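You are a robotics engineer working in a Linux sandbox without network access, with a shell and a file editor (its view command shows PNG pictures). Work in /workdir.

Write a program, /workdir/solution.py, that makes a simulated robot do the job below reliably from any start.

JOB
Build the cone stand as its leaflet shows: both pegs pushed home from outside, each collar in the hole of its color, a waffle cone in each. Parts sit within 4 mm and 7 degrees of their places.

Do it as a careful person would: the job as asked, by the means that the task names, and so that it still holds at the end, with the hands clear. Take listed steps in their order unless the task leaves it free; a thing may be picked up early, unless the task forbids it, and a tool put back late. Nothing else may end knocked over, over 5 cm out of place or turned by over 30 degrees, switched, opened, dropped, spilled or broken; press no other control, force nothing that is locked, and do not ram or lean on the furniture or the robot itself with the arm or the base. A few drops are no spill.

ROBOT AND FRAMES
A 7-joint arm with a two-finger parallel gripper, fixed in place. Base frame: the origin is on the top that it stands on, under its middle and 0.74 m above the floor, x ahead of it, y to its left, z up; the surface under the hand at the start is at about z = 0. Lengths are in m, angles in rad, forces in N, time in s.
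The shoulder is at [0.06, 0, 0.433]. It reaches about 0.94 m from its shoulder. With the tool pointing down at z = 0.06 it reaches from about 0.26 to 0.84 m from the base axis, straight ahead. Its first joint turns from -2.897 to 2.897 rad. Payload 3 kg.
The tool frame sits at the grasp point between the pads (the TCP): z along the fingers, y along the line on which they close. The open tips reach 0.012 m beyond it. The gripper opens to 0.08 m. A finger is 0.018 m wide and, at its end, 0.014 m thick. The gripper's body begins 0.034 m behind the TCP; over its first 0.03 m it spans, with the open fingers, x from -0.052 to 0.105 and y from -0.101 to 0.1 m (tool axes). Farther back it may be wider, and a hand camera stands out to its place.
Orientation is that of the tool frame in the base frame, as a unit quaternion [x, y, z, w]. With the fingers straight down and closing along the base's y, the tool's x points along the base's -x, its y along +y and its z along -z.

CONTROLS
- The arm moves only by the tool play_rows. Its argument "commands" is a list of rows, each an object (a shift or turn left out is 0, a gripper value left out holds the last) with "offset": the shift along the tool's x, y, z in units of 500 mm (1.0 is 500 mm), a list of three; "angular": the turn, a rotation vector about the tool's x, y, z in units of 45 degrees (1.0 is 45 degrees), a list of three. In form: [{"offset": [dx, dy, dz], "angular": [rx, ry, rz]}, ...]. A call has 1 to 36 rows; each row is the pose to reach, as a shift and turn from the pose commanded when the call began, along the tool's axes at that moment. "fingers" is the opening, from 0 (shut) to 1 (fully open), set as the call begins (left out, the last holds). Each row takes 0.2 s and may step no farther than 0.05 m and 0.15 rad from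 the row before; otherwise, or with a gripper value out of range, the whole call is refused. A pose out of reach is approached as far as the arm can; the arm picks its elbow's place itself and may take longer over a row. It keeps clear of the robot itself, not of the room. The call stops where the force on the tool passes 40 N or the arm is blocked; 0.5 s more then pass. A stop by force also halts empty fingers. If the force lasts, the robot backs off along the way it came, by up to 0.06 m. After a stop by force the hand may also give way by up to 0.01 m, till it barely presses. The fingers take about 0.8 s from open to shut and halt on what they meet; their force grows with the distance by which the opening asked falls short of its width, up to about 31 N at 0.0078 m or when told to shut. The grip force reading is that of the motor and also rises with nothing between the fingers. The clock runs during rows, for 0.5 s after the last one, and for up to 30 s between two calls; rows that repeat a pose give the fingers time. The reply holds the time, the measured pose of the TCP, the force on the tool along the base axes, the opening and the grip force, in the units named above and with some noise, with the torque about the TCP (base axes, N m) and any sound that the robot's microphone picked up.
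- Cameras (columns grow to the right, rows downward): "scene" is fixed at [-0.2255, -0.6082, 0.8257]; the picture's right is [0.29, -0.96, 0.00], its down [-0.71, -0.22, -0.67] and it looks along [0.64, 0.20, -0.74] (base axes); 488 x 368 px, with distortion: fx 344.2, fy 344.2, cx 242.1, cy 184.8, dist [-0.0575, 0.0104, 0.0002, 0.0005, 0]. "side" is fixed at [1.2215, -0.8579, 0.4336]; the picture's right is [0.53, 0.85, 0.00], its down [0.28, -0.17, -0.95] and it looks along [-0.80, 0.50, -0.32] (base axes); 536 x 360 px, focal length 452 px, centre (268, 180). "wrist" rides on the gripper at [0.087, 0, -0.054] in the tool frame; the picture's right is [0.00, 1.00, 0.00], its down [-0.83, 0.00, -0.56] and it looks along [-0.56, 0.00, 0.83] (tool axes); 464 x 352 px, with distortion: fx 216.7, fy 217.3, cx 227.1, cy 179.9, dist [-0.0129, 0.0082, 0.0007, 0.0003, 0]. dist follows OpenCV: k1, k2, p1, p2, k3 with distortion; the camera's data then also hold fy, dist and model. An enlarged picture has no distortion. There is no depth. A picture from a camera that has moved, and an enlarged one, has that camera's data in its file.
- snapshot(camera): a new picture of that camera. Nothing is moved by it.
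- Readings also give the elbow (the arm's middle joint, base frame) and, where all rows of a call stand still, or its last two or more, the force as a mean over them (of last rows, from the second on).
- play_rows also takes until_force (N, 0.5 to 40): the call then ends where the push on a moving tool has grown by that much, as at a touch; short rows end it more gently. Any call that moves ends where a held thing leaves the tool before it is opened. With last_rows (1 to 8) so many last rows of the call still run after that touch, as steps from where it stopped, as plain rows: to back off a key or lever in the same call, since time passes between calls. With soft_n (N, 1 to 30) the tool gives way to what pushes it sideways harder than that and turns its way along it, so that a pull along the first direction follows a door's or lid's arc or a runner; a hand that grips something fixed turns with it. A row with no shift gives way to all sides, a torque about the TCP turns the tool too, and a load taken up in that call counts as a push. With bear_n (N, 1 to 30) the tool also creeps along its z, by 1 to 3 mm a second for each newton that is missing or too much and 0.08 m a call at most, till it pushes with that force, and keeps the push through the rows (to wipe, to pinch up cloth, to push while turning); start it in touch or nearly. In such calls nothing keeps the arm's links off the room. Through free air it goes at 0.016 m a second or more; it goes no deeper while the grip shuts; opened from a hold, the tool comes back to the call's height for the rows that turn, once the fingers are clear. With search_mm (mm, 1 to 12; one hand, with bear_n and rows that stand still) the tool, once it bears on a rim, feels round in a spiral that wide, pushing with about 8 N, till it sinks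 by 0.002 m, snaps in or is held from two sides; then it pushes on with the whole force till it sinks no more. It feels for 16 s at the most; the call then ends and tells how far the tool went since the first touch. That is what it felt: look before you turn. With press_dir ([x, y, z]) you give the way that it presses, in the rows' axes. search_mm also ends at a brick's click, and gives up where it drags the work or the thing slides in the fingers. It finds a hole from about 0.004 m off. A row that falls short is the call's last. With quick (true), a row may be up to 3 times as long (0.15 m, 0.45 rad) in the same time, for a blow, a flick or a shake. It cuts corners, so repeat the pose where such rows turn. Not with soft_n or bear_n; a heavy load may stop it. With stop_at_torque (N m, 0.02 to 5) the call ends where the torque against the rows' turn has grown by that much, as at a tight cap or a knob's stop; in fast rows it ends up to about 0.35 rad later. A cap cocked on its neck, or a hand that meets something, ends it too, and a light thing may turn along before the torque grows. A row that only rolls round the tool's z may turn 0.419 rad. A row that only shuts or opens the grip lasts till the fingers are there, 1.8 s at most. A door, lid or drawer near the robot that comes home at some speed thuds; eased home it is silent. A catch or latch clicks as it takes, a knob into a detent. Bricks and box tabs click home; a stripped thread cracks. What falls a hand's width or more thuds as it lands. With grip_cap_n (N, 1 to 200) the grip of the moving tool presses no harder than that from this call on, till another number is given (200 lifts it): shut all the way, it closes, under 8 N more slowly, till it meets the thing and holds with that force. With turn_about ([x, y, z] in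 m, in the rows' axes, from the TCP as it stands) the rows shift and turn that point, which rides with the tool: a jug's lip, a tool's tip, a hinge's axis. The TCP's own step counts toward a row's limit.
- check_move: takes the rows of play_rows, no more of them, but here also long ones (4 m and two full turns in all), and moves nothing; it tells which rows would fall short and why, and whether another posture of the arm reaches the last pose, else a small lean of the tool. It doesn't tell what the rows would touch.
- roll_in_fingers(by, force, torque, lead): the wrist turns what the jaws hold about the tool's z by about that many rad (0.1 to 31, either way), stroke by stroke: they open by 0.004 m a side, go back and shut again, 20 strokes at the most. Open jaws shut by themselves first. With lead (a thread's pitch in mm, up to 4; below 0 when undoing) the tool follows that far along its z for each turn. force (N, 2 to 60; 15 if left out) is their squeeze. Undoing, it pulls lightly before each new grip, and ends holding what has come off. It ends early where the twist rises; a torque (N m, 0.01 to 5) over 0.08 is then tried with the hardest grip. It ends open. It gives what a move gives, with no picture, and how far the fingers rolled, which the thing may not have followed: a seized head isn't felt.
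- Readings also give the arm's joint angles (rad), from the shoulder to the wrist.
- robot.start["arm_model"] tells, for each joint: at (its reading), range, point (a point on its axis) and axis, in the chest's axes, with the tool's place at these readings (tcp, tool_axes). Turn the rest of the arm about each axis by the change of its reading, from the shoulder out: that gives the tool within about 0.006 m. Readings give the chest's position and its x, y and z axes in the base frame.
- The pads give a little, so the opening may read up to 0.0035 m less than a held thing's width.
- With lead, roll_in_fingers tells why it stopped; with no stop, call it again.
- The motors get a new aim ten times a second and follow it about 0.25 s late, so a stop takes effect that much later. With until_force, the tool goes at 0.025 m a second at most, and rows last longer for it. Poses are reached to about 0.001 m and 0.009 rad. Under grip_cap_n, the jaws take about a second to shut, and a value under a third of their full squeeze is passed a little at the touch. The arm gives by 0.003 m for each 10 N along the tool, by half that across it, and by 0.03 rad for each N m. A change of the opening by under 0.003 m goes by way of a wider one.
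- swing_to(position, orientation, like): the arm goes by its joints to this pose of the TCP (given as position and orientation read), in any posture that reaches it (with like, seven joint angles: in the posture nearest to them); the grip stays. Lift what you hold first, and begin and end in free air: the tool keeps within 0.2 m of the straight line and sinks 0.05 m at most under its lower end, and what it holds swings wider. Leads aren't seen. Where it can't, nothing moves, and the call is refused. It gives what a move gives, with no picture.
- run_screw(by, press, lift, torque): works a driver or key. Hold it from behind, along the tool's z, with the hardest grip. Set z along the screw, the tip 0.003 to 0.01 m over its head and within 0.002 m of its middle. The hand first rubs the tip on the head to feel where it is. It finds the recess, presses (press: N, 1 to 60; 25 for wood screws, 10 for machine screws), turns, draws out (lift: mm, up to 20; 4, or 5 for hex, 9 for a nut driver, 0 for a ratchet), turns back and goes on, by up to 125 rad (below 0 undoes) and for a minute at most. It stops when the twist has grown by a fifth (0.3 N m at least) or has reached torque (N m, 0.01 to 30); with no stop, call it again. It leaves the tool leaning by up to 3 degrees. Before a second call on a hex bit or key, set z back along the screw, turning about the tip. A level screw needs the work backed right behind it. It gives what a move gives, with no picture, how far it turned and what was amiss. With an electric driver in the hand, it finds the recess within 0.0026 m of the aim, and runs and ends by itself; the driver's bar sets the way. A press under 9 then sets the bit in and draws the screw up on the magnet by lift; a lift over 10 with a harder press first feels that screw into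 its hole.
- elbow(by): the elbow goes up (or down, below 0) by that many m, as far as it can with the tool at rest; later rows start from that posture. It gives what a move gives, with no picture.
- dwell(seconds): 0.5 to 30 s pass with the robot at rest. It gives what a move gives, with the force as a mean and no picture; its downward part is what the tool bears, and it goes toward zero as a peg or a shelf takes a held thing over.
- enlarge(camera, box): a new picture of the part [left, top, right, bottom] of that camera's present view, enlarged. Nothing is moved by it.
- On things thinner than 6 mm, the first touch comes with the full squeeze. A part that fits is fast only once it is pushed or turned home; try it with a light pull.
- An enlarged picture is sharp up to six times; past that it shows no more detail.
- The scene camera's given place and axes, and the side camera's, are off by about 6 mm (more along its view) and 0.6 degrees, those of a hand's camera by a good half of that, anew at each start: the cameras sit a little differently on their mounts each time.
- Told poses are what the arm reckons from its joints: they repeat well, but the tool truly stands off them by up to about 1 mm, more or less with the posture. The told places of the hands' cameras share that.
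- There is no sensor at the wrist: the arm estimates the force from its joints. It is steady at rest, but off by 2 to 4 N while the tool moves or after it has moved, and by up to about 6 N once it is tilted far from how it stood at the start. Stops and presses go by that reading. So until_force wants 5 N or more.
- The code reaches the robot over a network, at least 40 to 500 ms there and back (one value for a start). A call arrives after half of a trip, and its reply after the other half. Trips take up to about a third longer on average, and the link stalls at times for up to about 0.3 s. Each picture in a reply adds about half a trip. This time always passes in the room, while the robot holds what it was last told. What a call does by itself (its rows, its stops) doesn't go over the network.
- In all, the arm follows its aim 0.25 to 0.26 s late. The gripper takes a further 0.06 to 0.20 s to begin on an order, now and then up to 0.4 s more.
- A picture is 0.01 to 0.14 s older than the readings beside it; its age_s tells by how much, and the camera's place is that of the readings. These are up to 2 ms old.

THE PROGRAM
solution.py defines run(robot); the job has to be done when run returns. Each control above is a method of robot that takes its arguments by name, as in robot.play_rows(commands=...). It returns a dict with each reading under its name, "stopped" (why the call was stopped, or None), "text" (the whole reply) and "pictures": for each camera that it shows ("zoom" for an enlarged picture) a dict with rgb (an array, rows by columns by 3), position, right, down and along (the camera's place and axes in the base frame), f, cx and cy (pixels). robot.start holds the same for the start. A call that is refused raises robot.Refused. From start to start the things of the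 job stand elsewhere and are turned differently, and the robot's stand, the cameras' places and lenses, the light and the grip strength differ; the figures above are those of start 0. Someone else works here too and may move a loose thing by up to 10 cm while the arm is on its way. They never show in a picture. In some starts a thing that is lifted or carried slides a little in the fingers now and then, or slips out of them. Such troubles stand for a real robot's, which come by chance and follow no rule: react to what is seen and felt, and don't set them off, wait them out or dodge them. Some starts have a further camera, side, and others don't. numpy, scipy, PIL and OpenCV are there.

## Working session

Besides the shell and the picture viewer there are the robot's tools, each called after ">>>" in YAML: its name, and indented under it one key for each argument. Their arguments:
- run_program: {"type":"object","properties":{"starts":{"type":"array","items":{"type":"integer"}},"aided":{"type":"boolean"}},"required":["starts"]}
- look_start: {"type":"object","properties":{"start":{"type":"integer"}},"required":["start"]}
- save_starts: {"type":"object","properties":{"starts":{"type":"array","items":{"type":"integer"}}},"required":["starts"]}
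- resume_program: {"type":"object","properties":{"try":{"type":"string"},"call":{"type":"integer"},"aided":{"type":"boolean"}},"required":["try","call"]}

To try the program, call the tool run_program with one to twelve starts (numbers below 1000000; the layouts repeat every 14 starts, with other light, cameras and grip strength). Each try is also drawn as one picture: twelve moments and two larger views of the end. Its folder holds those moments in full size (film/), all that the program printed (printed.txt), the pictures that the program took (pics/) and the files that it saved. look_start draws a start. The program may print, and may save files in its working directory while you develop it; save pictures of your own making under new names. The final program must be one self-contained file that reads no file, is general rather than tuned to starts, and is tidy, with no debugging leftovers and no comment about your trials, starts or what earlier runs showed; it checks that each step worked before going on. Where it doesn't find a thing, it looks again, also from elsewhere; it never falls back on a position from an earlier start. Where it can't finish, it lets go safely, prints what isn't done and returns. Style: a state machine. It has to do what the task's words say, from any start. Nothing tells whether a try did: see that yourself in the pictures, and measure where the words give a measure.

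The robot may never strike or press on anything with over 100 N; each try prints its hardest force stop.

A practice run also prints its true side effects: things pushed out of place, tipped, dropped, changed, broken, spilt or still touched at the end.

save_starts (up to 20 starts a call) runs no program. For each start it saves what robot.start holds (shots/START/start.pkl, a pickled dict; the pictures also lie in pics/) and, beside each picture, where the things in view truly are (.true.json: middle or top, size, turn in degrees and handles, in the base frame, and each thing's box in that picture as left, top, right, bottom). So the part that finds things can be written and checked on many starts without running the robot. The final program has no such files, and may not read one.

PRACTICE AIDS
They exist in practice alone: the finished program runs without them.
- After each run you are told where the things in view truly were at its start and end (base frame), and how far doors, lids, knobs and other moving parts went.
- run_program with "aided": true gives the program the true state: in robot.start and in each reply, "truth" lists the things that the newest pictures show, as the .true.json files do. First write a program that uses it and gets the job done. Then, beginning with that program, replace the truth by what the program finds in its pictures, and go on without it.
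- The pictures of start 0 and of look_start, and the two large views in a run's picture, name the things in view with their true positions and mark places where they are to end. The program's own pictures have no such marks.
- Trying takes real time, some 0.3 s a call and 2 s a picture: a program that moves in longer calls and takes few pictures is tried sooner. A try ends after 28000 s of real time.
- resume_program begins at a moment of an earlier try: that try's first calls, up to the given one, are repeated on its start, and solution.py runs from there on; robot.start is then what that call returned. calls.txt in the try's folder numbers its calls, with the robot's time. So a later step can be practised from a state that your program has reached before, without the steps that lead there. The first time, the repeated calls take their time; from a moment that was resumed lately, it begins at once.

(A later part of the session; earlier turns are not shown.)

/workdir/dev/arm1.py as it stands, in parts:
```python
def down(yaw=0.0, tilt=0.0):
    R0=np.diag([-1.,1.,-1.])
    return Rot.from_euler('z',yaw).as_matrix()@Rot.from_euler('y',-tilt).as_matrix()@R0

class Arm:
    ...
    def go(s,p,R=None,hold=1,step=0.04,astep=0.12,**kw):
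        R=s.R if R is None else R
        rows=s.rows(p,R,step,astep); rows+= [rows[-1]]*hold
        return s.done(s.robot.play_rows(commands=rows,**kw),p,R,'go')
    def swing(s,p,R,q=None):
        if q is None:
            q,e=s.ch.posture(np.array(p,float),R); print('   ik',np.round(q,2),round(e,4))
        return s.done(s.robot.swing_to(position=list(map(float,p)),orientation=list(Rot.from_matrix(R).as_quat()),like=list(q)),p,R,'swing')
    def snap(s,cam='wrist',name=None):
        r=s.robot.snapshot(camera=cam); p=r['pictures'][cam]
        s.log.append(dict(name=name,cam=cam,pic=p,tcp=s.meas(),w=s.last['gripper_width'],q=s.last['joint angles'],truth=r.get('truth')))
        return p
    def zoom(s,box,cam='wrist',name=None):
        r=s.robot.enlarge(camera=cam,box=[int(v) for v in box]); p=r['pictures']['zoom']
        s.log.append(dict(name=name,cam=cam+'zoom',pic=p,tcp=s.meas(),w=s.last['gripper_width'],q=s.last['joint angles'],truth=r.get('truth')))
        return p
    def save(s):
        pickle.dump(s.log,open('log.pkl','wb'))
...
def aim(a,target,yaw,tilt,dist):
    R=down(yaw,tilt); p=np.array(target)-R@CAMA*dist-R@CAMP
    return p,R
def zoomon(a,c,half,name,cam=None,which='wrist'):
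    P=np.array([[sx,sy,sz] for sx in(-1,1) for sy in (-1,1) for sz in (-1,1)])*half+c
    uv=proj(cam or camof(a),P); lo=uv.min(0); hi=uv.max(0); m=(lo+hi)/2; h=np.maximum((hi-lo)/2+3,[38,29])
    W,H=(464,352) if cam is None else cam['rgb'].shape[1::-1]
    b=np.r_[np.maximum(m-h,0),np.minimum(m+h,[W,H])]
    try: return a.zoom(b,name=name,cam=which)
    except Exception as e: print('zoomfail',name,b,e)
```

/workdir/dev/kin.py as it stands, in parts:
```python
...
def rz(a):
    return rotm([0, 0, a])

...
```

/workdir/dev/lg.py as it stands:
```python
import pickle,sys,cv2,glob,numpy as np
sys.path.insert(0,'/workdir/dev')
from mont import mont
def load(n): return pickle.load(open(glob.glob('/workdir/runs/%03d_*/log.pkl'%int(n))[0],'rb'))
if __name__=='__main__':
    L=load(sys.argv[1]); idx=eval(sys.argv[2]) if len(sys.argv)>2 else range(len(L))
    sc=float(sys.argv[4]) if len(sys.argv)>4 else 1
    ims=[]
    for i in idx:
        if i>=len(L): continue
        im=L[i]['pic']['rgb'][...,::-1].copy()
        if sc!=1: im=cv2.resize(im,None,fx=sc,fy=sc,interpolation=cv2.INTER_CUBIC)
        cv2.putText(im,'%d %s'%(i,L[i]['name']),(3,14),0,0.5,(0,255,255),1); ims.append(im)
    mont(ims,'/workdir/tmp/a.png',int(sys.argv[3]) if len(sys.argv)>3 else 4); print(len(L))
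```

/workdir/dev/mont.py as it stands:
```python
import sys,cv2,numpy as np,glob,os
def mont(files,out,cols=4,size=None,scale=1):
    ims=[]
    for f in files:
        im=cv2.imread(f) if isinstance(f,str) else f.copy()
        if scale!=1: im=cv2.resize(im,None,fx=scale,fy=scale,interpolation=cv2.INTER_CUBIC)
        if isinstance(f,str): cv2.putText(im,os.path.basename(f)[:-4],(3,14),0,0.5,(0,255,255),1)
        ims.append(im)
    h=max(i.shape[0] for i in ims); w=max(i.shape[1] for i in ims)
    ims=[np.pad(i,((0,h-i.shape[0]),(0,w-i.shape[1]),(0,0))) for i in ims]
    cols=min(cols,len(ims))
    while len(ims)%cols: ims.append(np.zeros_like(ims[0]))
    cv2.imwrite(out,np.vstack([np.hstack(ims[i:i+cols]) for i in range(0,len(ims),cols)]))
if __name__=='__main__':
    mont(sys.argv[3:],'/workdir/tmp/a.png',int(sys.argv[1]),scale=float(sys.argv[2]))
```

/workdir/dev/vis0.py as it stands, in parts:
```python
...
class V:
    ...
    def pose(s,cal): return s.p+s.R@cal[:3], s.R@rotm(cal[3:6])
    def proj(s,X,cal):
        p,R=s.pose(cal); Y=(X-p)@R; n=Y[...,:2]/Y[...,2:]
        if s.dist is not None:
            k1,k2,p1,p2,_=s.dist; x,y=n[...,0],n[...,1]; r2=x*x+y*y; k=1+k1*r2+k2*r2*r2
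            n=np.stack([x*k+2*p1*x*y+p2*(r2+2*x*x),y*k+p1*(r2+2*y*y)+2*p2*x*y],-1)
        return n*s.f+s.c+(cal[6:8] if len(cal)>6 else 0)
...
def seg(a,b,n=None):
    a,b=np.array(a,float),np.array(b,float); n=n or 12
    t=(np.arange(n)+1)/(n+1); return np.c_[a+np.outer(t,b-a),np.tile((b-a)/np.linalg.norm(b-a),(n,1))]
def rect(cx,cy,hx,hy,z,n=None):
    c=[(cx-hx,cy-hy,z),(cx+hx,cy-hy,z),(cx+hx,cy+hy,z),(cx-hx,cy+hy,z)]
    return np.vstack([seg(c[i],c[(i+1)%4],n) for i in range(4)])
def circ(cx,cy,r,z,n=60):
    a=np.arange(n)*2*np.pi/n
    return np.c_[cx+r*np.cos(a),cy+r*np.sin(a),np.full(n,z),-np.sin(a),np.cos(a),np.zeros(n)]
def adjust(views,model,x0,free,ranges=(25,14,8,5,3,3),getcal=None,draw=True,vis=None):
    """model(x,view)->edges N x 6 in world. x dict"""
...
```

View /workdir/tmp/a.png

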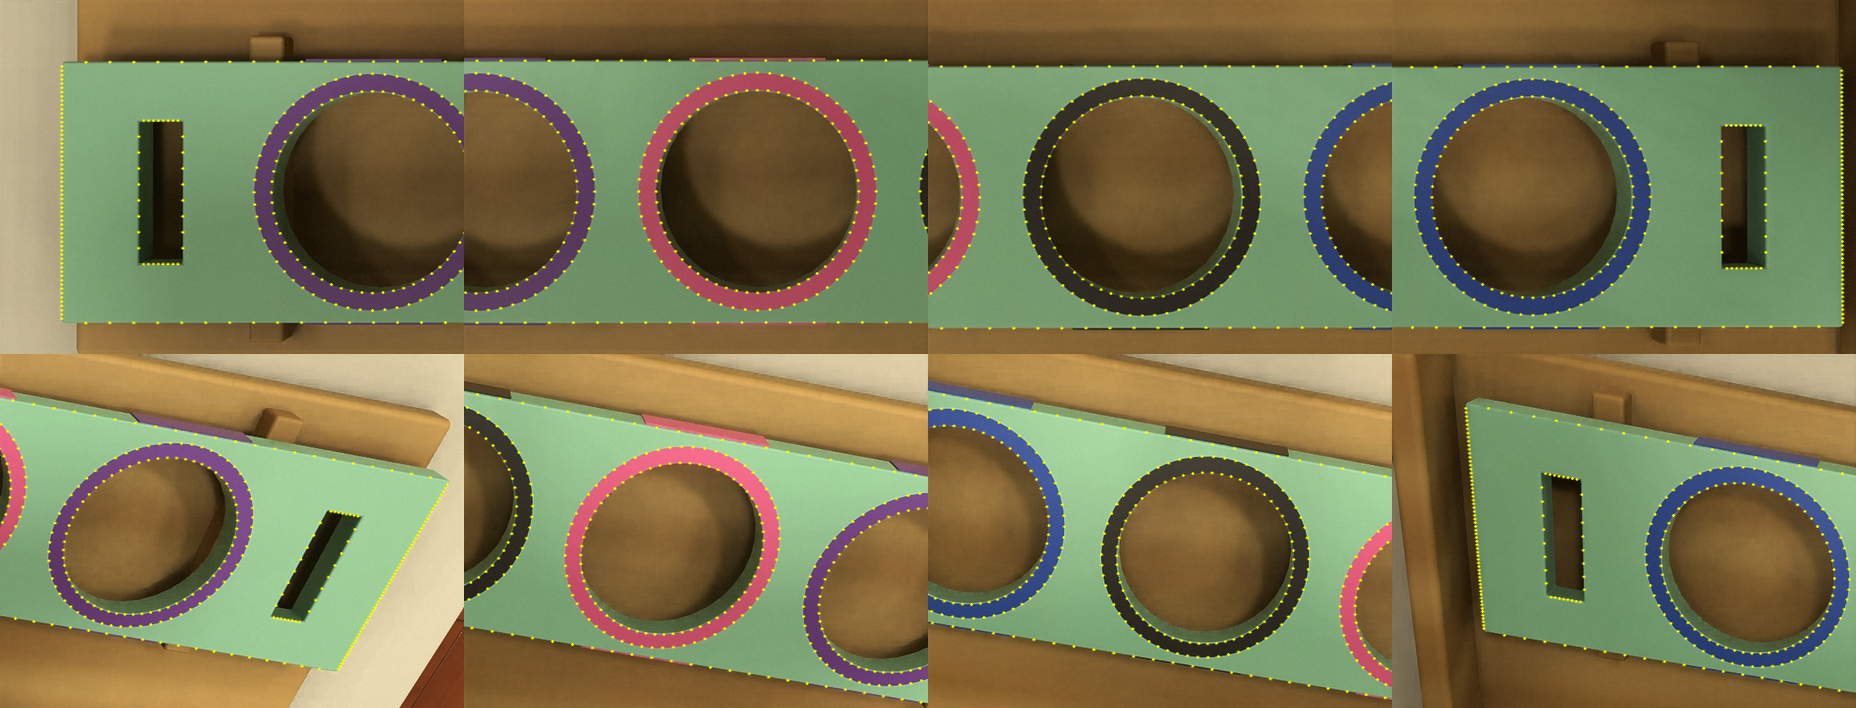

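```bash
cd /workdir; cat > tmp/m3.py <<'E'
import sys; sys.path.insert(0,'/workdir/dev')
from vis0 import *
import shutil
L=load(6); X=pickle.load(open('tmp/cal0.pkl','rb')); cal=np.array([X['c%d'%i] for i in range(8)]); gc=lambda x,vi:cal
def place(E,x,y,yaw,z=0):
    R=rz(yaw); return np.c_[E[:,:3]@R.T+[x,y,z],E[:,3:]@R.T]
def poly(P,n=8): return np.vstack([seg(P[i],P[i+1],n) for i in range(len(P)-1)])
out=[]
def keep(): out.append(cv2.imread('tmp/a.png'))
# upright: front face (+x)
def up(x,v):
    f=.004; w,t,zs,zt=x['w'],x['t'],x['zs'],x['zt']; c=x['c']
    E=[poly([(f,-w,.03),(f,-w,zs),(f,-t,zs),(f,-t,zt-c),(f,t,zt-c),(f,t,zs),(f,w,zs),(f,w,.03)]),
       poly([(f,-x['hw'],x['h0']),(f,x['hw'],x['h0']),(f,x['hw'],x['h1']),(f,-x['hw'],x['h1']),(f,-x['hw'],x['h0'])]),
       seg((-f,-w,zs),(-f,-t-.003,zs)),seg((-f,w,zs),(-f,t+.003,zs)),seg((x['c2']-f,-t+c,zt),(x['c2']-f,t-c,zt)),seg((f-x['c2'],-t+c,zt),(f-x['c2'],t-c,zt)),seg((f,-w,x['zb']),(f,w,x['zb']))]
    return place(np.vstack(E),x['x'],x['y'],x['yaw'])
vs=[V(L[i]['pic']) for i in (18,19,21,22)]
x=dict(x=.113,y=-.231,yaw=.008,w=.028,t=.015,zs=.113,zt=.141,c=.003,c2=.002,hw=.0047,h0=.121,h1=.1305,zb=.026)
x=adjust(vs,up,x,['x','y','zs','zt','h0','h1'],getcal=gc,ranges=(14,10,6),draw=False)
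x=adjust(vs,up,x,list(x),getcal=gc,ranges=(8,5,3)); keep()
# collar
def collar(x,v):
    E=[circ(0,0,x['ri'],x['zt']),circ(0,0,x['ro']-x['c'],x['zt'])]
    a=np.arctan2(v.p[1]-x['y'],v.p[0]-x['x'])
    for r,z,s in((x['ro'],x['zf'],1),(x['ro'],x['zt']-x['c'],1),(x['rb'],x['zb'],-1)):
        E.append(place(circ(0,0,r,z,120)[np.r_[0:16,105:120]],0,0,a+(np.pi if s<0 else 0)))
    return place(np.vstack(E),x['x'],x['y'],0)
vs=[V(L[i]['pic']) for i in (36,41)]
x=dict(x=.706,y=-.381,zt=.0285,ri=.018,ro=.0265,c=.001,zf=.018,rb=.016,zb=.0105)
x=adjust(vs,collar,x,['x','y','zt'],getcal=gc,ranges=(14,10,6),draw=False)
x=adjust(vs,collar,x,['x','y','zt','ri','c','zf','rb'],getcal=gc,ranges=(14,10,6,3)); keep()
def cone(x,v):
    c=v.pose(cal)[0]-[x['x'],x['y'],0]; a=np.arctan2(c[1],c[0]); rho=np.hypot(*c[:2])
    s=(x['r1']-x['r0'])/(x['z1']-x['z0']); d=np.arccos((x['r0']+s*(c[2]-x['z0']))/rho)
    E=[seg((x['r0']*np.cos(b),x['r0']*np.sin(b),x['z0']),(x['r1']*np.cos(b),x['r1']*np.sin(b),x['z1']),30) for b in(a-d,a+d)]
    for r,z in((x['r0'],x['z0']),(x['r0']+s*(x['zb']-x['z0']),x['zb'])): E.append(place(circ(0,0,r,z,80)[np.r_[0:16,65:80]],0,0,a))
    E.append(circ(0,0,x['r1'],x['z1'],12))
    return place(np.vstack(E),x['x'],x['y'],0)
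vs=[V(L[i]['pic']) for i in (38,43)]
x=dict(x=.8,y=-.381,r0=.025,r1=.003,z0=.0105,z1=.1305,zb=.026)
x=adjust(vs,cone,x,['x','y','zb'],getcal=gc,ranges=(14,10,6),draw=False)
x=adjust(vs,cone,x,['x','y','zb','r1','z1','z0','r0'],getcal=gc,ranges=(6,3,3)); keep()
def peg(x,v):
    z=x['z']; E=[rect(-.01,0,x['hl'],x['hw'],z+x['h'],6),seg((0,-x['s'],z+x['sh']),(x['l']-x['c'],-x['s'],z+x['sh'])),seg((0,x['s'],z+x['sh']),(x['l']-x['c'],x['s'],z+x['sh'])),
      seg((x['l']-x['c'],-x['s'],z+x['sh']),(x['l']-x['c'],x['s'],z+x['sh'])),seg((x['l'],-.002,z+x['sh']-x['c2']),(x['l'],.002,z+x['sh']-x['c2']))]
    return place(np.vstack(E),x['x'],x['y'],x['yaw'])
vs=[V(L[i]['pic']) for i in (7,26,29,32)]
x=dict(x=.0605,y=-.4815,yaw=.008,z=.0105,h=.0175,hl=.0078,hw=.0078,s=.004,sh=.008,l=.018,c=.003,c2=.002)
x=adjust(vs,peg,x,['x','y','yaw'],getcal=gc,ranges=(14,10,6),draw=False)
x=adjust(vs,peg,x,['x','y','yaw','h','s','sh','l','c','c2','hl','hw'],getcal=gc,ranges=(8,6,3,3)); keep()
def dish(x,v):
    return place(np.vstack([seg((-.045,s*x['hy'],x['z']),(.045,s*x['hy'],x['z']),30) for s in(-1,1)]+[seg((s*x['hx'],-.018,x['z']),(s*x['hx'],.018,x['z']),20) for s in(-1,1)]),x['x'],x['y'],x['yaw'])
vs=[V(L[i]['pic']) for i in (6,15,25,34)]
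x=dict(x=.098,y=-.4062,yaw=.008,z=.0315,hx=.056,hy=.027)
x=adjust(vs,dish,x,['x','y','yaw'],getcal=gc,ranges=(6,3)); keep()
mont([np.hstack([out[1],out[2]])]+[out[0],out[3],out[4]],'tmp/a.png',1)
E
time python3 tmp/m3.py
```

```text
median |res| px 0.7000110478333561 x=110.87 y=-231.28 zs=110.11 zt=140.87 h0=118.03 h1=127.58
median |res| px 0.2097024567197217 x=111.40 y=-231.42 yaw=6.36 w=27.76 t=15.08 zs=110.41 zt=141.07 c=2.05 c2=1.97 hw=4.53 h0=118.41 h1=127.86 zb=27.07
median |res| px 1.1890006305800334 x=705.50 y=-381.71 zt=29.13
median |res| px 0.3866939266984236 x=705.90 y=-381.87 zt=29.19 ri=18.41 c=0.47 zf=18.60 rb=15.53
median |res| px 0.8133944985721918 x=799.29 y=-380.84 zb=28.59
median |res| px 0.2522040044057676 x=800.07 y=-381.23 zb=28.92 r1=3.18 z1=129.96 z0=11.13 r0=26.26
median |res| px 1.3394789889858463 x=60.64 y=-482.41 yaw=-7.84
median |res| px 0.2647206588529272 x=60.29 y=-482.07 yaw=8.37 h=18.06 s=4.04 sh=8.37 l=17.97 c=2.49 c2=3.60 hl=7.80 hw=7.85
median |res| px 0.6682980152559864 x=97.82 y=-407.19 yaw=15.88
real	0m4.019s
user	0m3.909s
sys	0m0.181s
```

View /workdir/tmp/a.png

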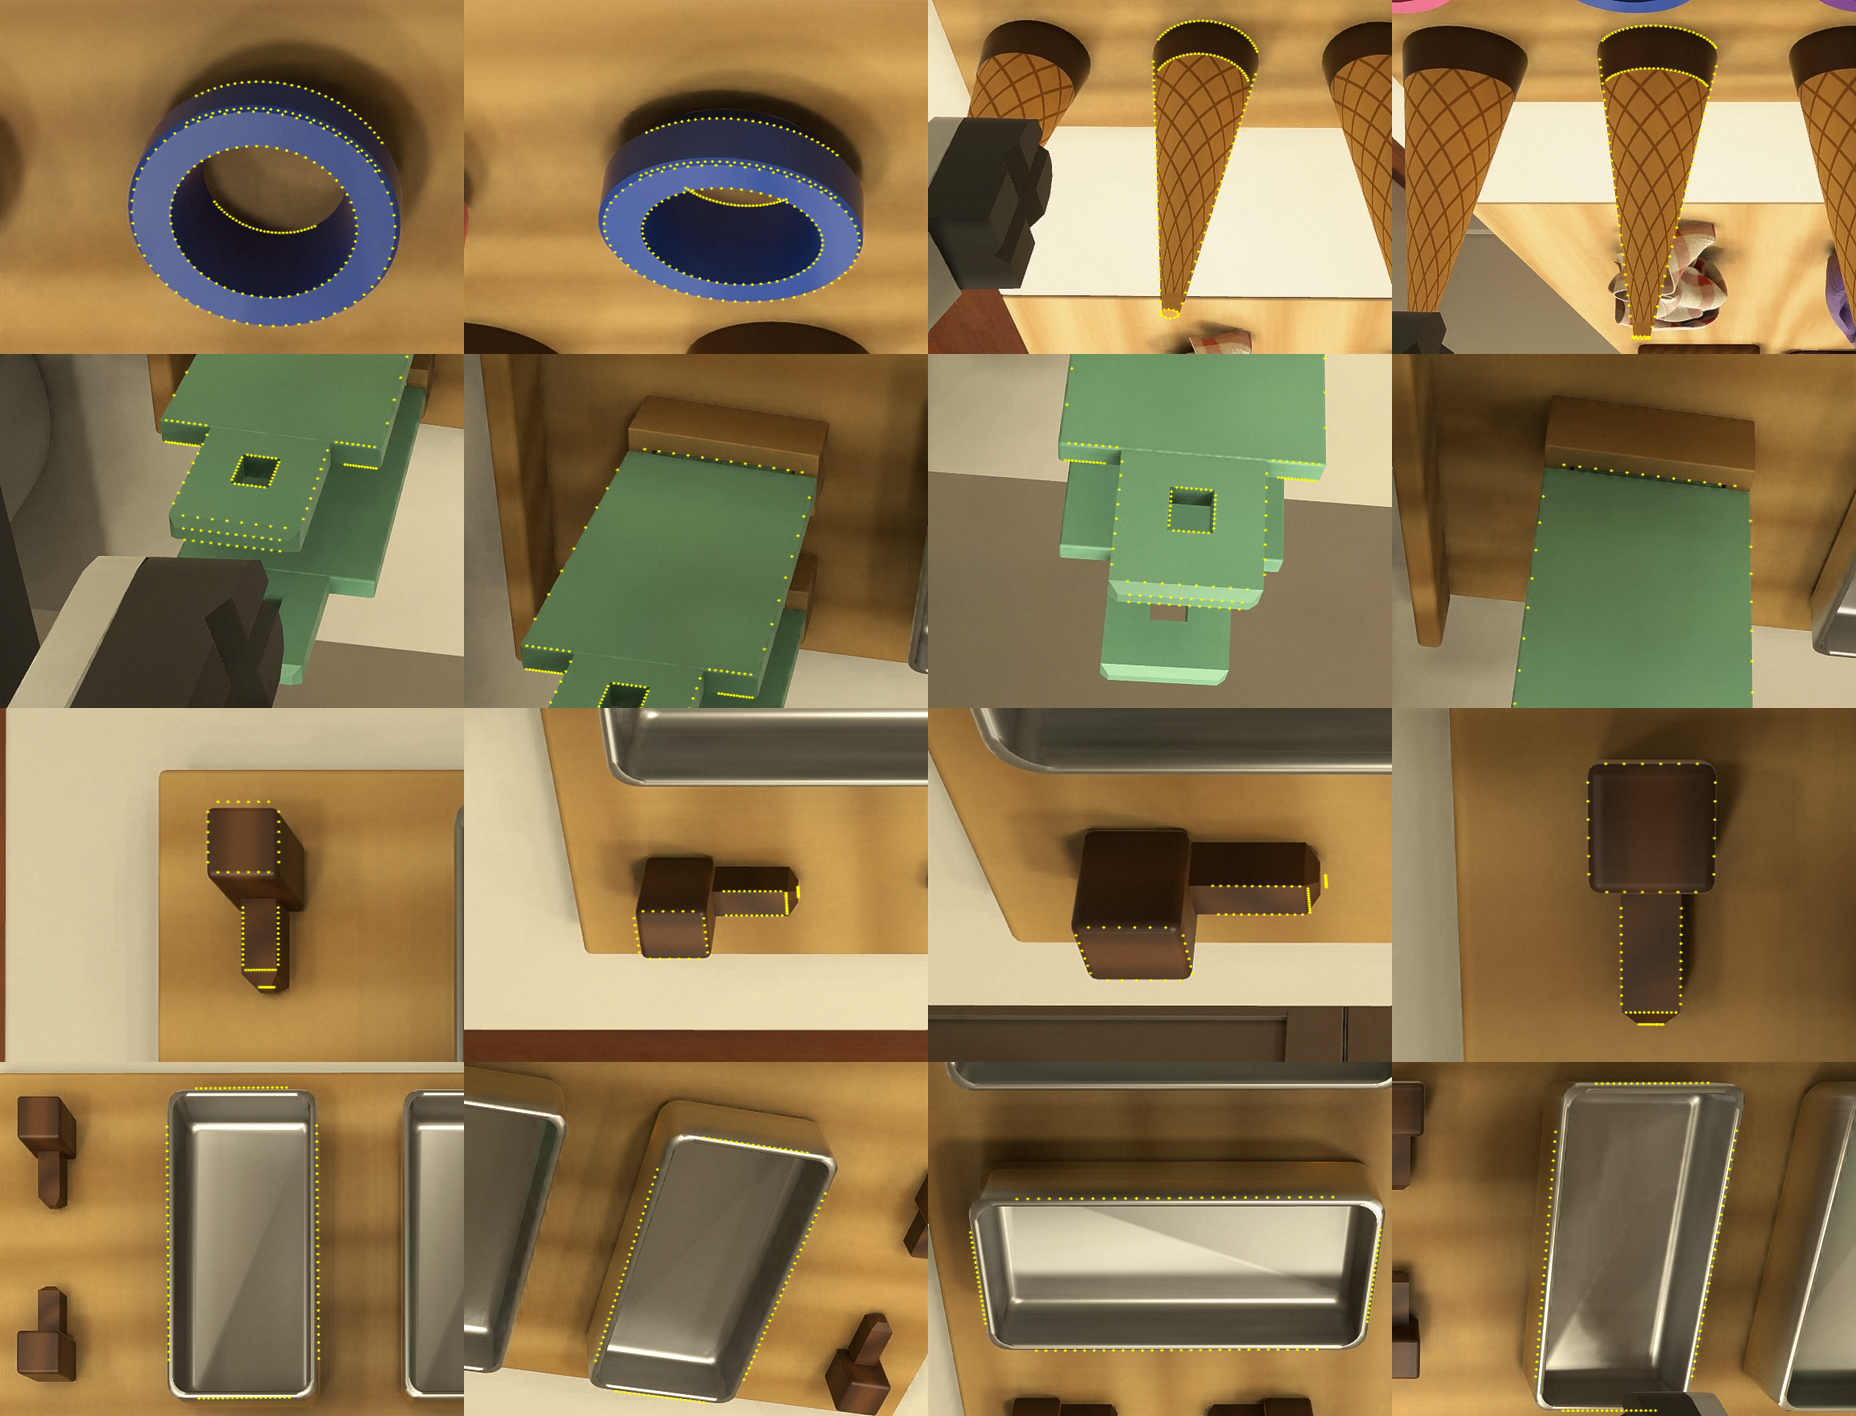

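```bash
cd /workdir; cat dev/kin.py dev/arm1.py > solution.py; cat >> solution.py <<'E'
def run(robot):
    a=Arm(robot)
    A=np.array
    a.go(a.p+[0,0,0.08])
    side=robot.start['pictures']['side']
    P=A([0.62,-0.48,0.33])
    d=side['position']-P; az=np.arctan2(d[1],d[0])
    for yaw,w in [(az,1.0),(az+np.pi/2,0.0),(az+np.pi,0.4)]:
        R=down(yaw); a.swing(P,R); a.go(P,R,hold=4,fingers=w)
        zoomon(a,a.p+A([0,0,0.05]),A([0.075,0.075,0.07]),'hand',side,'side')
        zoomon(a,a.p+A([0,0,0.015]),A([0.035,0.035,0.03]),'fingers',side,'side')
        zoomon(a,a.p+A([0,0,0.2]),A([0.15,0.15,0.2]),'arm',side,'side')
        a.snap(name='wrist')
    a.save()
E
```

```text
(no output)
```

>>> run_program:
  starts: [0]
  aided: true

```text
start 0: the program ran to its end; ended at 22 s after 19 calls; force stops 0; side effects: none; picture: runs/007_start0/film.png
truly, at the start (base frame, m): slate foot middle [0.467, -0.29, 0.012], turned 0.0 degrees; drip dish middle [0.097, -0.322, 0.021], turned 0.0 degrees; upright middle [0.057, -0.232, 0.076], turned 0.0 degrees; locking peg middle [0.059, -0.482, 0.019], turned 0.0 degrees; drip dish middle [0.097, -0.407, 0.021], turned 0.0 degrees; upright middle [0.112, -0.232, 0.076], turned 0.0 degrees; locking peg middle [0.125, -0.482, 0.019], turned 180.0 degrees; cone rack middle [0.222, -0.343, 0.022], turned 90.0 degrees; cone collar middle [0.704, -0.467, 0.019], turned 0.0 degrees; waffle cone middle [0.798, -0.467, 0.07], turned 0.0 degrees; cone collar middle [0.704, -0.383, 0.019], turned 0.0 degrees; waffle cone middle [0.798, -0.383, 0.07], turned 0.0 degrees; cone collar middle [0.704, -0.299, 0.019], turned 0.0 degrees; waffle cone middle [0.798, -0.299, 0.07], turned 0.0 degrees; cone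 collar middle [0.704, -0.215, 0.019], turned 0.0 degrees; waffle cone middle [0.798, -0.215, 0.07], turned 0.0 degrees
truly, at the end (base frame, m): slate foot middle [0.467, -0.29, 0.012], turned 0.0 degrees; drip dish middle [0.097, -0.322, 0.021], turned 0.0 degrees; upright middle [0.057, -0.232, 0.076], turned 0.0 degrees; locking peg middle [0.059, -0.482, 0.019], turned 0.0 degrees; drip dish middle [0.097, -0.407, 0.021], turned 0.0 degrees; upright middle [0.112, -0.232, 0.076], turned 0.0 degrees; locking peg middle [0.125, -0.482, 0.019], turned 180.0 degrees; cone rack middle [0.222, -0.343, 0.022], turned 90.0 degrees; cone collar middle [0.704, -0.467, 0.019], turned 0.0 degrees; waffle cone middle [0.798, -0.467, 0.07], turned 0.0 degrees; cone collar middle [0.704, -0.383, 0.019], turned 0.0 degrees; waffle cone middle [0.798, -0.383, 0.07], turned 0.0 degrees; cone collar middle [0.704, -0.299, 0.019], turned 0.0 degrees; waffle cone middle [0.798, -0.299, 0.07], turned 0.0 degrees; cone collar middle [0.704, -0.215, 0.019], turned 0.0 degrees; waffle cone middle [0.798, -0.215, 0.07], turned 0.0 degrees
go [ 0.4877 -0.1167  0.3294] e [-0.2  0.2  0. ] [0. 0. 0.] F [-0.7, -1.8, -1.5] w 0.08 0.1 q [-0.26, -0.16, -0.01, 2.54, -0.0, 0.76, -0.26] t 1.5  
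   ik [-0.64  0.7  -0.09  1.31  0.06  1.14 -0.18] 0.0004
swing [ 0.62 -0.48  0.33] e [-0.6  0.1 -0.1] [0.3 0.  0.1] F [-1.3, -1.8, -1.4] w 0.08 0.0 q [-0.62, 0.7, -0.13, 1.3, 0.09, 1.15, -0.2] t 4.5  
go [ 0.62 -0.48  0.33] e [-0.4  0.   0.1] [0.1 0.1 0.1] F [-1.0, -1.9, -0.9] w 0.08 0.0 q [-0.62, 0.7, -0.13, 1.3, 0.09, 1.15, -0.2] t 6.2  ['mean force: [-1.06, -1.95, -0.71]']
   ik [-0.8   0.7   0.13  1.31 -0.09  1.14 -1.67] 0.0004
swing [ 0.62 -0.48  0.33] e [-0.1  0.  -0.2] [-0.2  0.  -0.1] F [-0.2, -0.5, -1.0] w 0.08 0.0 q [-0.79, 0.7, 0.12, 1.3, -0.09, 1.14, -1.67] t 10.7  
go [ 0.62 -0.48  0.33] e [-0.1  0.  -0.3] [-0.2  0.  -0.2] F [-0.3, -0.3, -1.2] w 0.0 22.7 q [-0.79, 0.7, 0.12, 1.3, -0.09, 1.14, -1.67] t 13.3  ['mean force: [-0.25, -0.3, -1.06]']
   ik [-0.95  0.72  0.34  1.3  -0.25  1.16 -3.17] 0.0005
swing [ 0.62 -0.48  0.33] e [ 0.1  0.4 -0.2] [-0.2  0.2  0.1] F [0.6, -0.7, -0.5] w 0.0 22.3 q [-0.97, 0.73, 0.37, 1.3, -0.27, 1.16, -3.16] t 17.8  
go [ 0.62 -0.48  0.33] e [ 0.1  0.4 -0.3] [-0.2  0.1  0.1] F [0.4, -0.9, -0.3] w 0.032 0.0 q [-0.97, 0.73, 0.37, 1.3, -0.27, 1.16, -3.16] t 20.0  ['mean force: [0.44, -0.88, -0.14]']
```

```bash
cd /workdir; cat > tmp/h.py <<'E'
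import sys; sys.path.insert(0,'/workdir/dev')
from vis0 import *
L=load(7); ims=[]
for i in (0,1,4,5,8,9):
    l=L[i]; v=V(l['pic']); p,R=l['tcp']
    # rectify on the tool plane facing the camera
    c=R.T@(v.p-p); ax=1 if abs(c[0])>abs(c[1]) else 0
    half=0.12 if l['name']=='hand' else 0.06; n=720
    u=np.linspace(-half,half,n); w=np.linspace(-1.4*half,0.3*half,int(n*0.85))
    P=np.zeros((len(w),n,3)); P[...,ax]=u[None]; P[...,2]=w[:,None]
    uv=v.proj(P@R.T+p,np.zeros(6)).astype(np.float32)
    im=cv2.remap(v.rgb[...,::-1].copy(),uv[...,0],uv[...,1],cv2.INTER_CUBIC)
    im=(255*(im/255.)**0.7).astype(np.uint8)
    st=0.02 if half>0.1 else 0.01
    for g in np.arange(-0.2,0.2,st):
        x=int((g+half)/(2*half)*(n-1)); y=int((g-w[0])/(w[-1]-w[0])*(len(w)-1))
        ov=im.copy(); cv2.line(ov,(x,0),(x,2000),(255,0,0),1); cv2.line(ov,(0,y),(2000,y),(255,0,0),1); im=cv2.addWeighted(im,.65,ov,.35,0)
        cv2.putText(im,'%d'%round(g*1e3),(x,12),0,.4,(0,0,255)); cv2.putText(im,'%d'%round(g*1e3),(0,y),0,.4,(0,0,255))
    cv2.putText(im,'xy'[ax],(30,40),0,1,(0,0,255)); ims.append(im)
mont([ims[i] for i in (0,2,4,1,3,5)],'tmp/a.png',3)
E
python3 tmp/h.py; cat runs/007*/printed.txt
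```

```text
go [ 0.4877 -0.1167  0.3294] e [-0.2  0.2  0. ] [0. 0. 0.] F [-0.7, -1.8, -1.5] w 0.08 0.1 q [-0.26, -0.16, -0.01, 2.54, -0.0, 0.76, -0.26] t 1.5  
   ik [-0.64  0.7  -0.09  1.31  0.06  1.14 -0.18] 0.0004
swing [ 0.62 -0.48  0.33] e [-0.6  0.1 -0.1] [0.3 0.  0.1] F [-1.3, -1.8, -1.4] w 0.08 0.0 q [-0.62, 0.7, -0.13, 1.3, 0.09, 1.15, -0.2] t 4.5  
go [ 0.62 -0.48  0.33] e [-0.4  0.   0.1] [0.1 0.1 0.1] F [-1.0, -1.9, -0.9] w 0.08 0.0 q [-0.62, 0.7, -0.13, 1.3, 0.09, 1.15, -0.2] t 6.2  ['mean force: [-1.06, -1.95, -0.71]']
   ik [-0.8   0.7   0.13  1.31 -0.09  1.14 -1.67] 0.0004
swing [ 0.62 -0.48  0.33] e [-0.1  0.  -0.2] [-0.2  0.  -0.1] F [-0.2, -0.5, -1.0] w 0.08 0.0 q [-0.79, 0.7, 0.12, 1.3, -0.09, 1.14, -1.67] t 10.7  
go [ 0.62 -0.48  0.33] e [-0.1  0.  -0.3] [-0.2  0.  -0.2] F [-0.3, -0.3, -1.2] w 0.0 22.7 q [-0.79, 0.7, 0.12, 1.3, -0.09, 1.14, -1.67] t 13.3  ['mean force: [-0.25, -0.3, -1.06]']
   ik [-0.95  0.72  0.34  1.3  -0.25  1.16 -3.17] 0.0005
swing [ 0.62 -0.48  0.33] e [ 0.1  0.4 -0.2] [-0.2  0.2  0.1] F [0.6, -0.7, -0.5] w 0.0 22.3 q [-0.97, 0.73, 0.37, 1.3, -0.27, 1.16, -3.16] t 17.8  
go [ 0.62 -0.48  0.33] e [ 0.1  0.4 -0.3] [-0.2  0.1  0.1] F [0.4, -0.9, -0.3] w 0.032 0.0 q [-0.97, 0.73, 0.37, 1.3, -0.27, 1.16, -3.16] t 20.0  ['mean force: [0.44, -0.88, -0.14]']
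```

View /workdir/tmp/a.png

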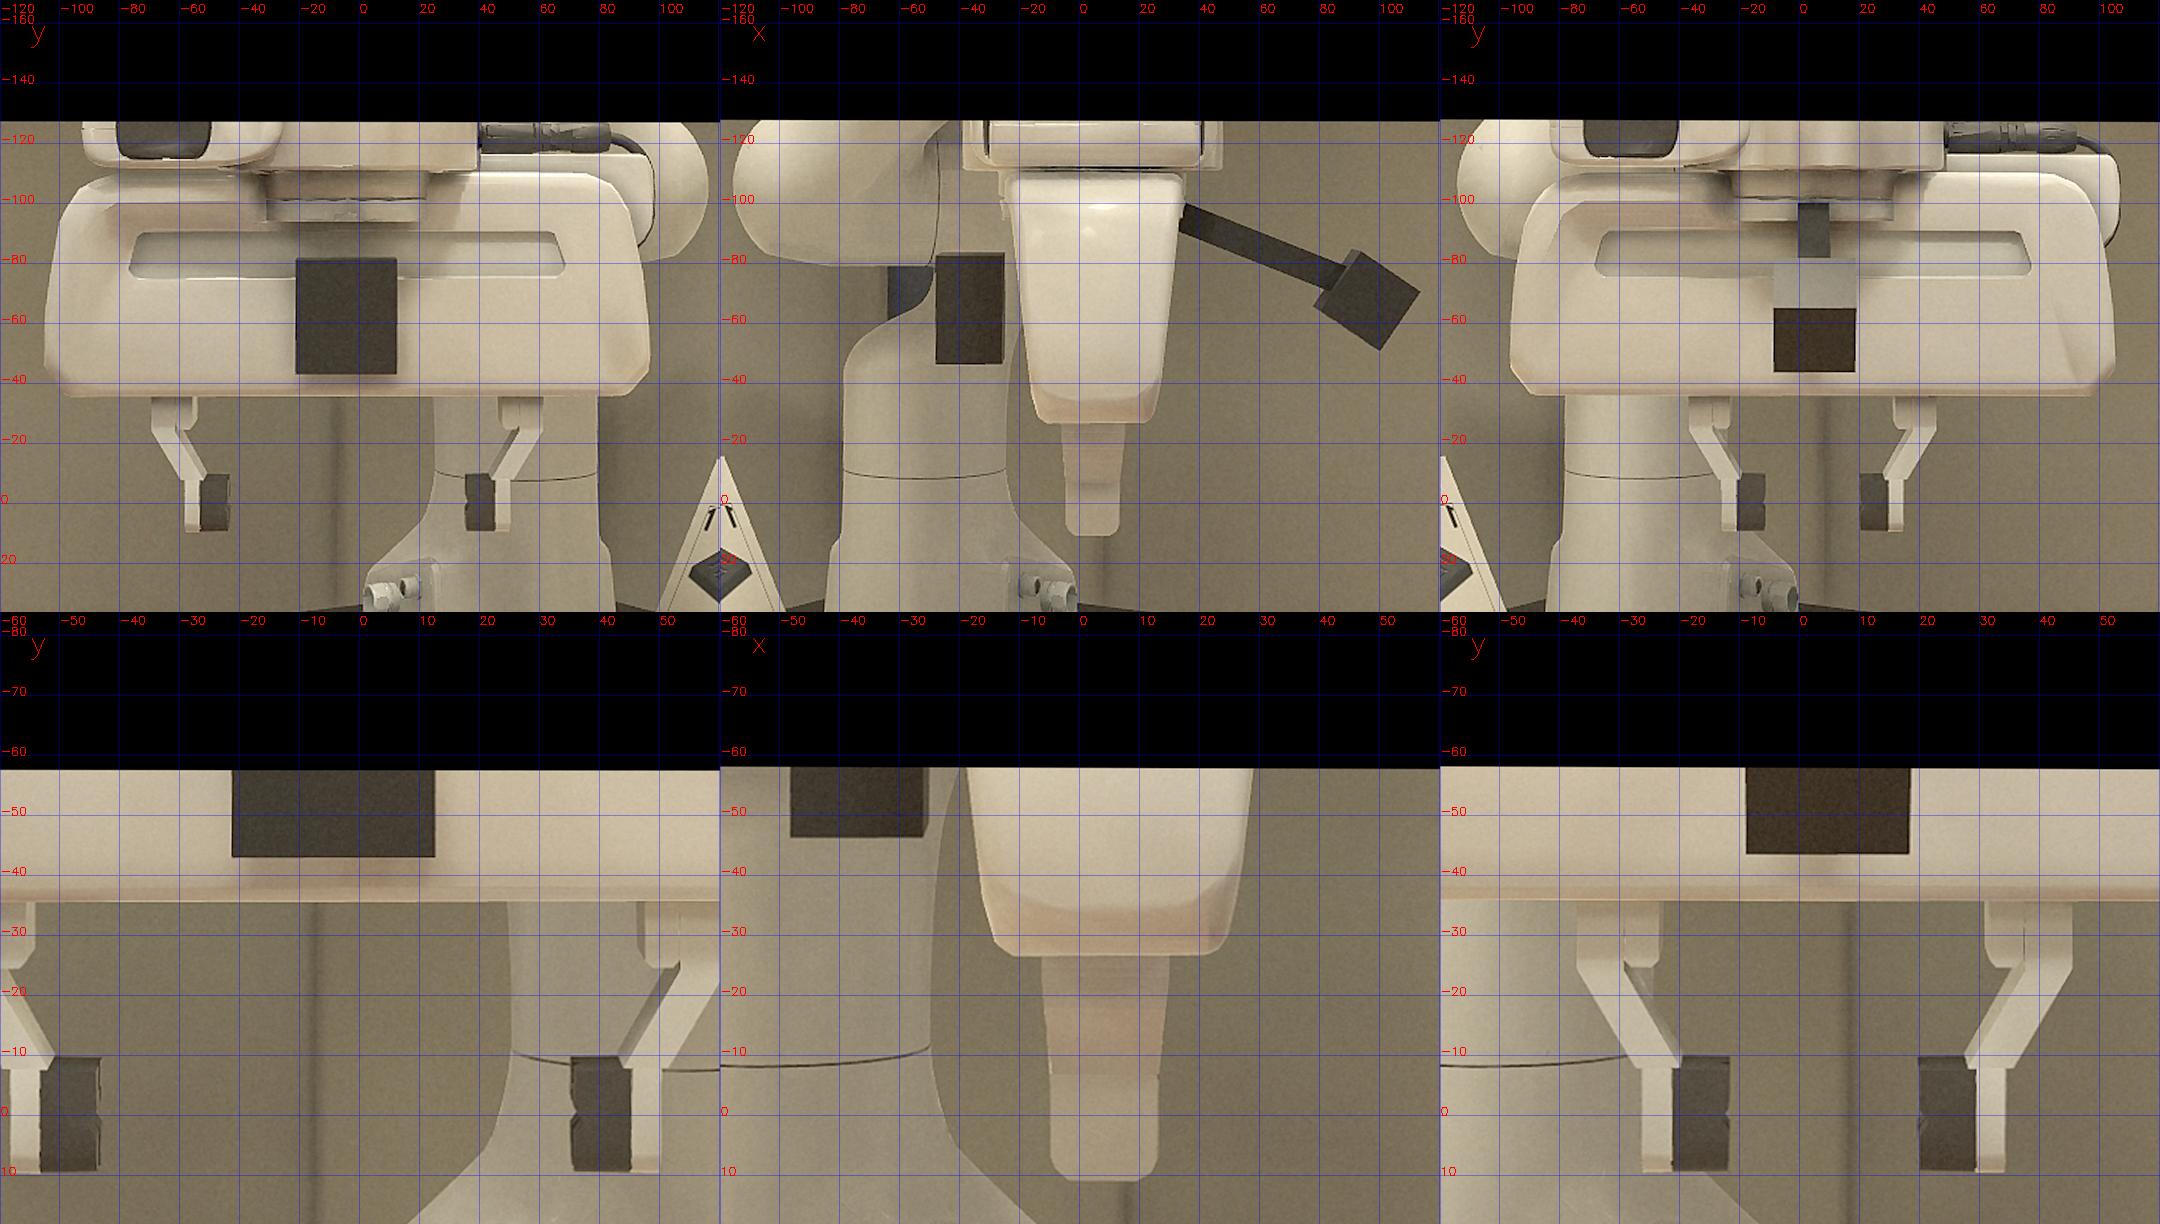

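```bash
cd /workdir; cat dev/kin.py dev/arm1.py > solution.py; cat >> solution.py <<'E'
def run(robot):
    a=Arm(robot)
    A=np.array
    a.go([a.p[0],a.p[1],max(0.36,a.p[2]+0.05)])
    def view(t,yaw,tilt,dist,items,full=True):
        p,R=aim(a,t,np.radians(yaw),tilt,dist)
        a.swing(p,R); a.go(p,R,hold=1)
        if full: a.snap(name='full')
        for n,c,h in items: zoomon(a,A(c),A(h),n)
    view([0.45,-0.34,0.0],0,-0.6,0.45,[])
    T=a.log[-1]['truth']
    view([0.15,-0.36,0.0],0,-0.6,0.42,[('tray1',[0.15,-0.36,0],[0.17,0.22,0.02])])
    view([0.75,-0.34,0.0],0,-0.15,0.42,[('tray2',[0.75,-0.34,0.03],[0.14,0.22,0.04])])
    f=[t for t in T if t['name']=='slate foot'][0]; c=A(f['centre']); F=[('foot',c,[0.17,0.07,0.012])]
    view(c+[0.06,0,0],-90,0,0.32,F,False)
    view(c+[0.0,0,0],0,-0.6,0.36,F,False)
    view(c+[-0.06,0,0],90,0,0.32,F,False)
    a.zoom([90,190,370,330],name='fingers')
    a.save()
E
```

```text
(no output)
```

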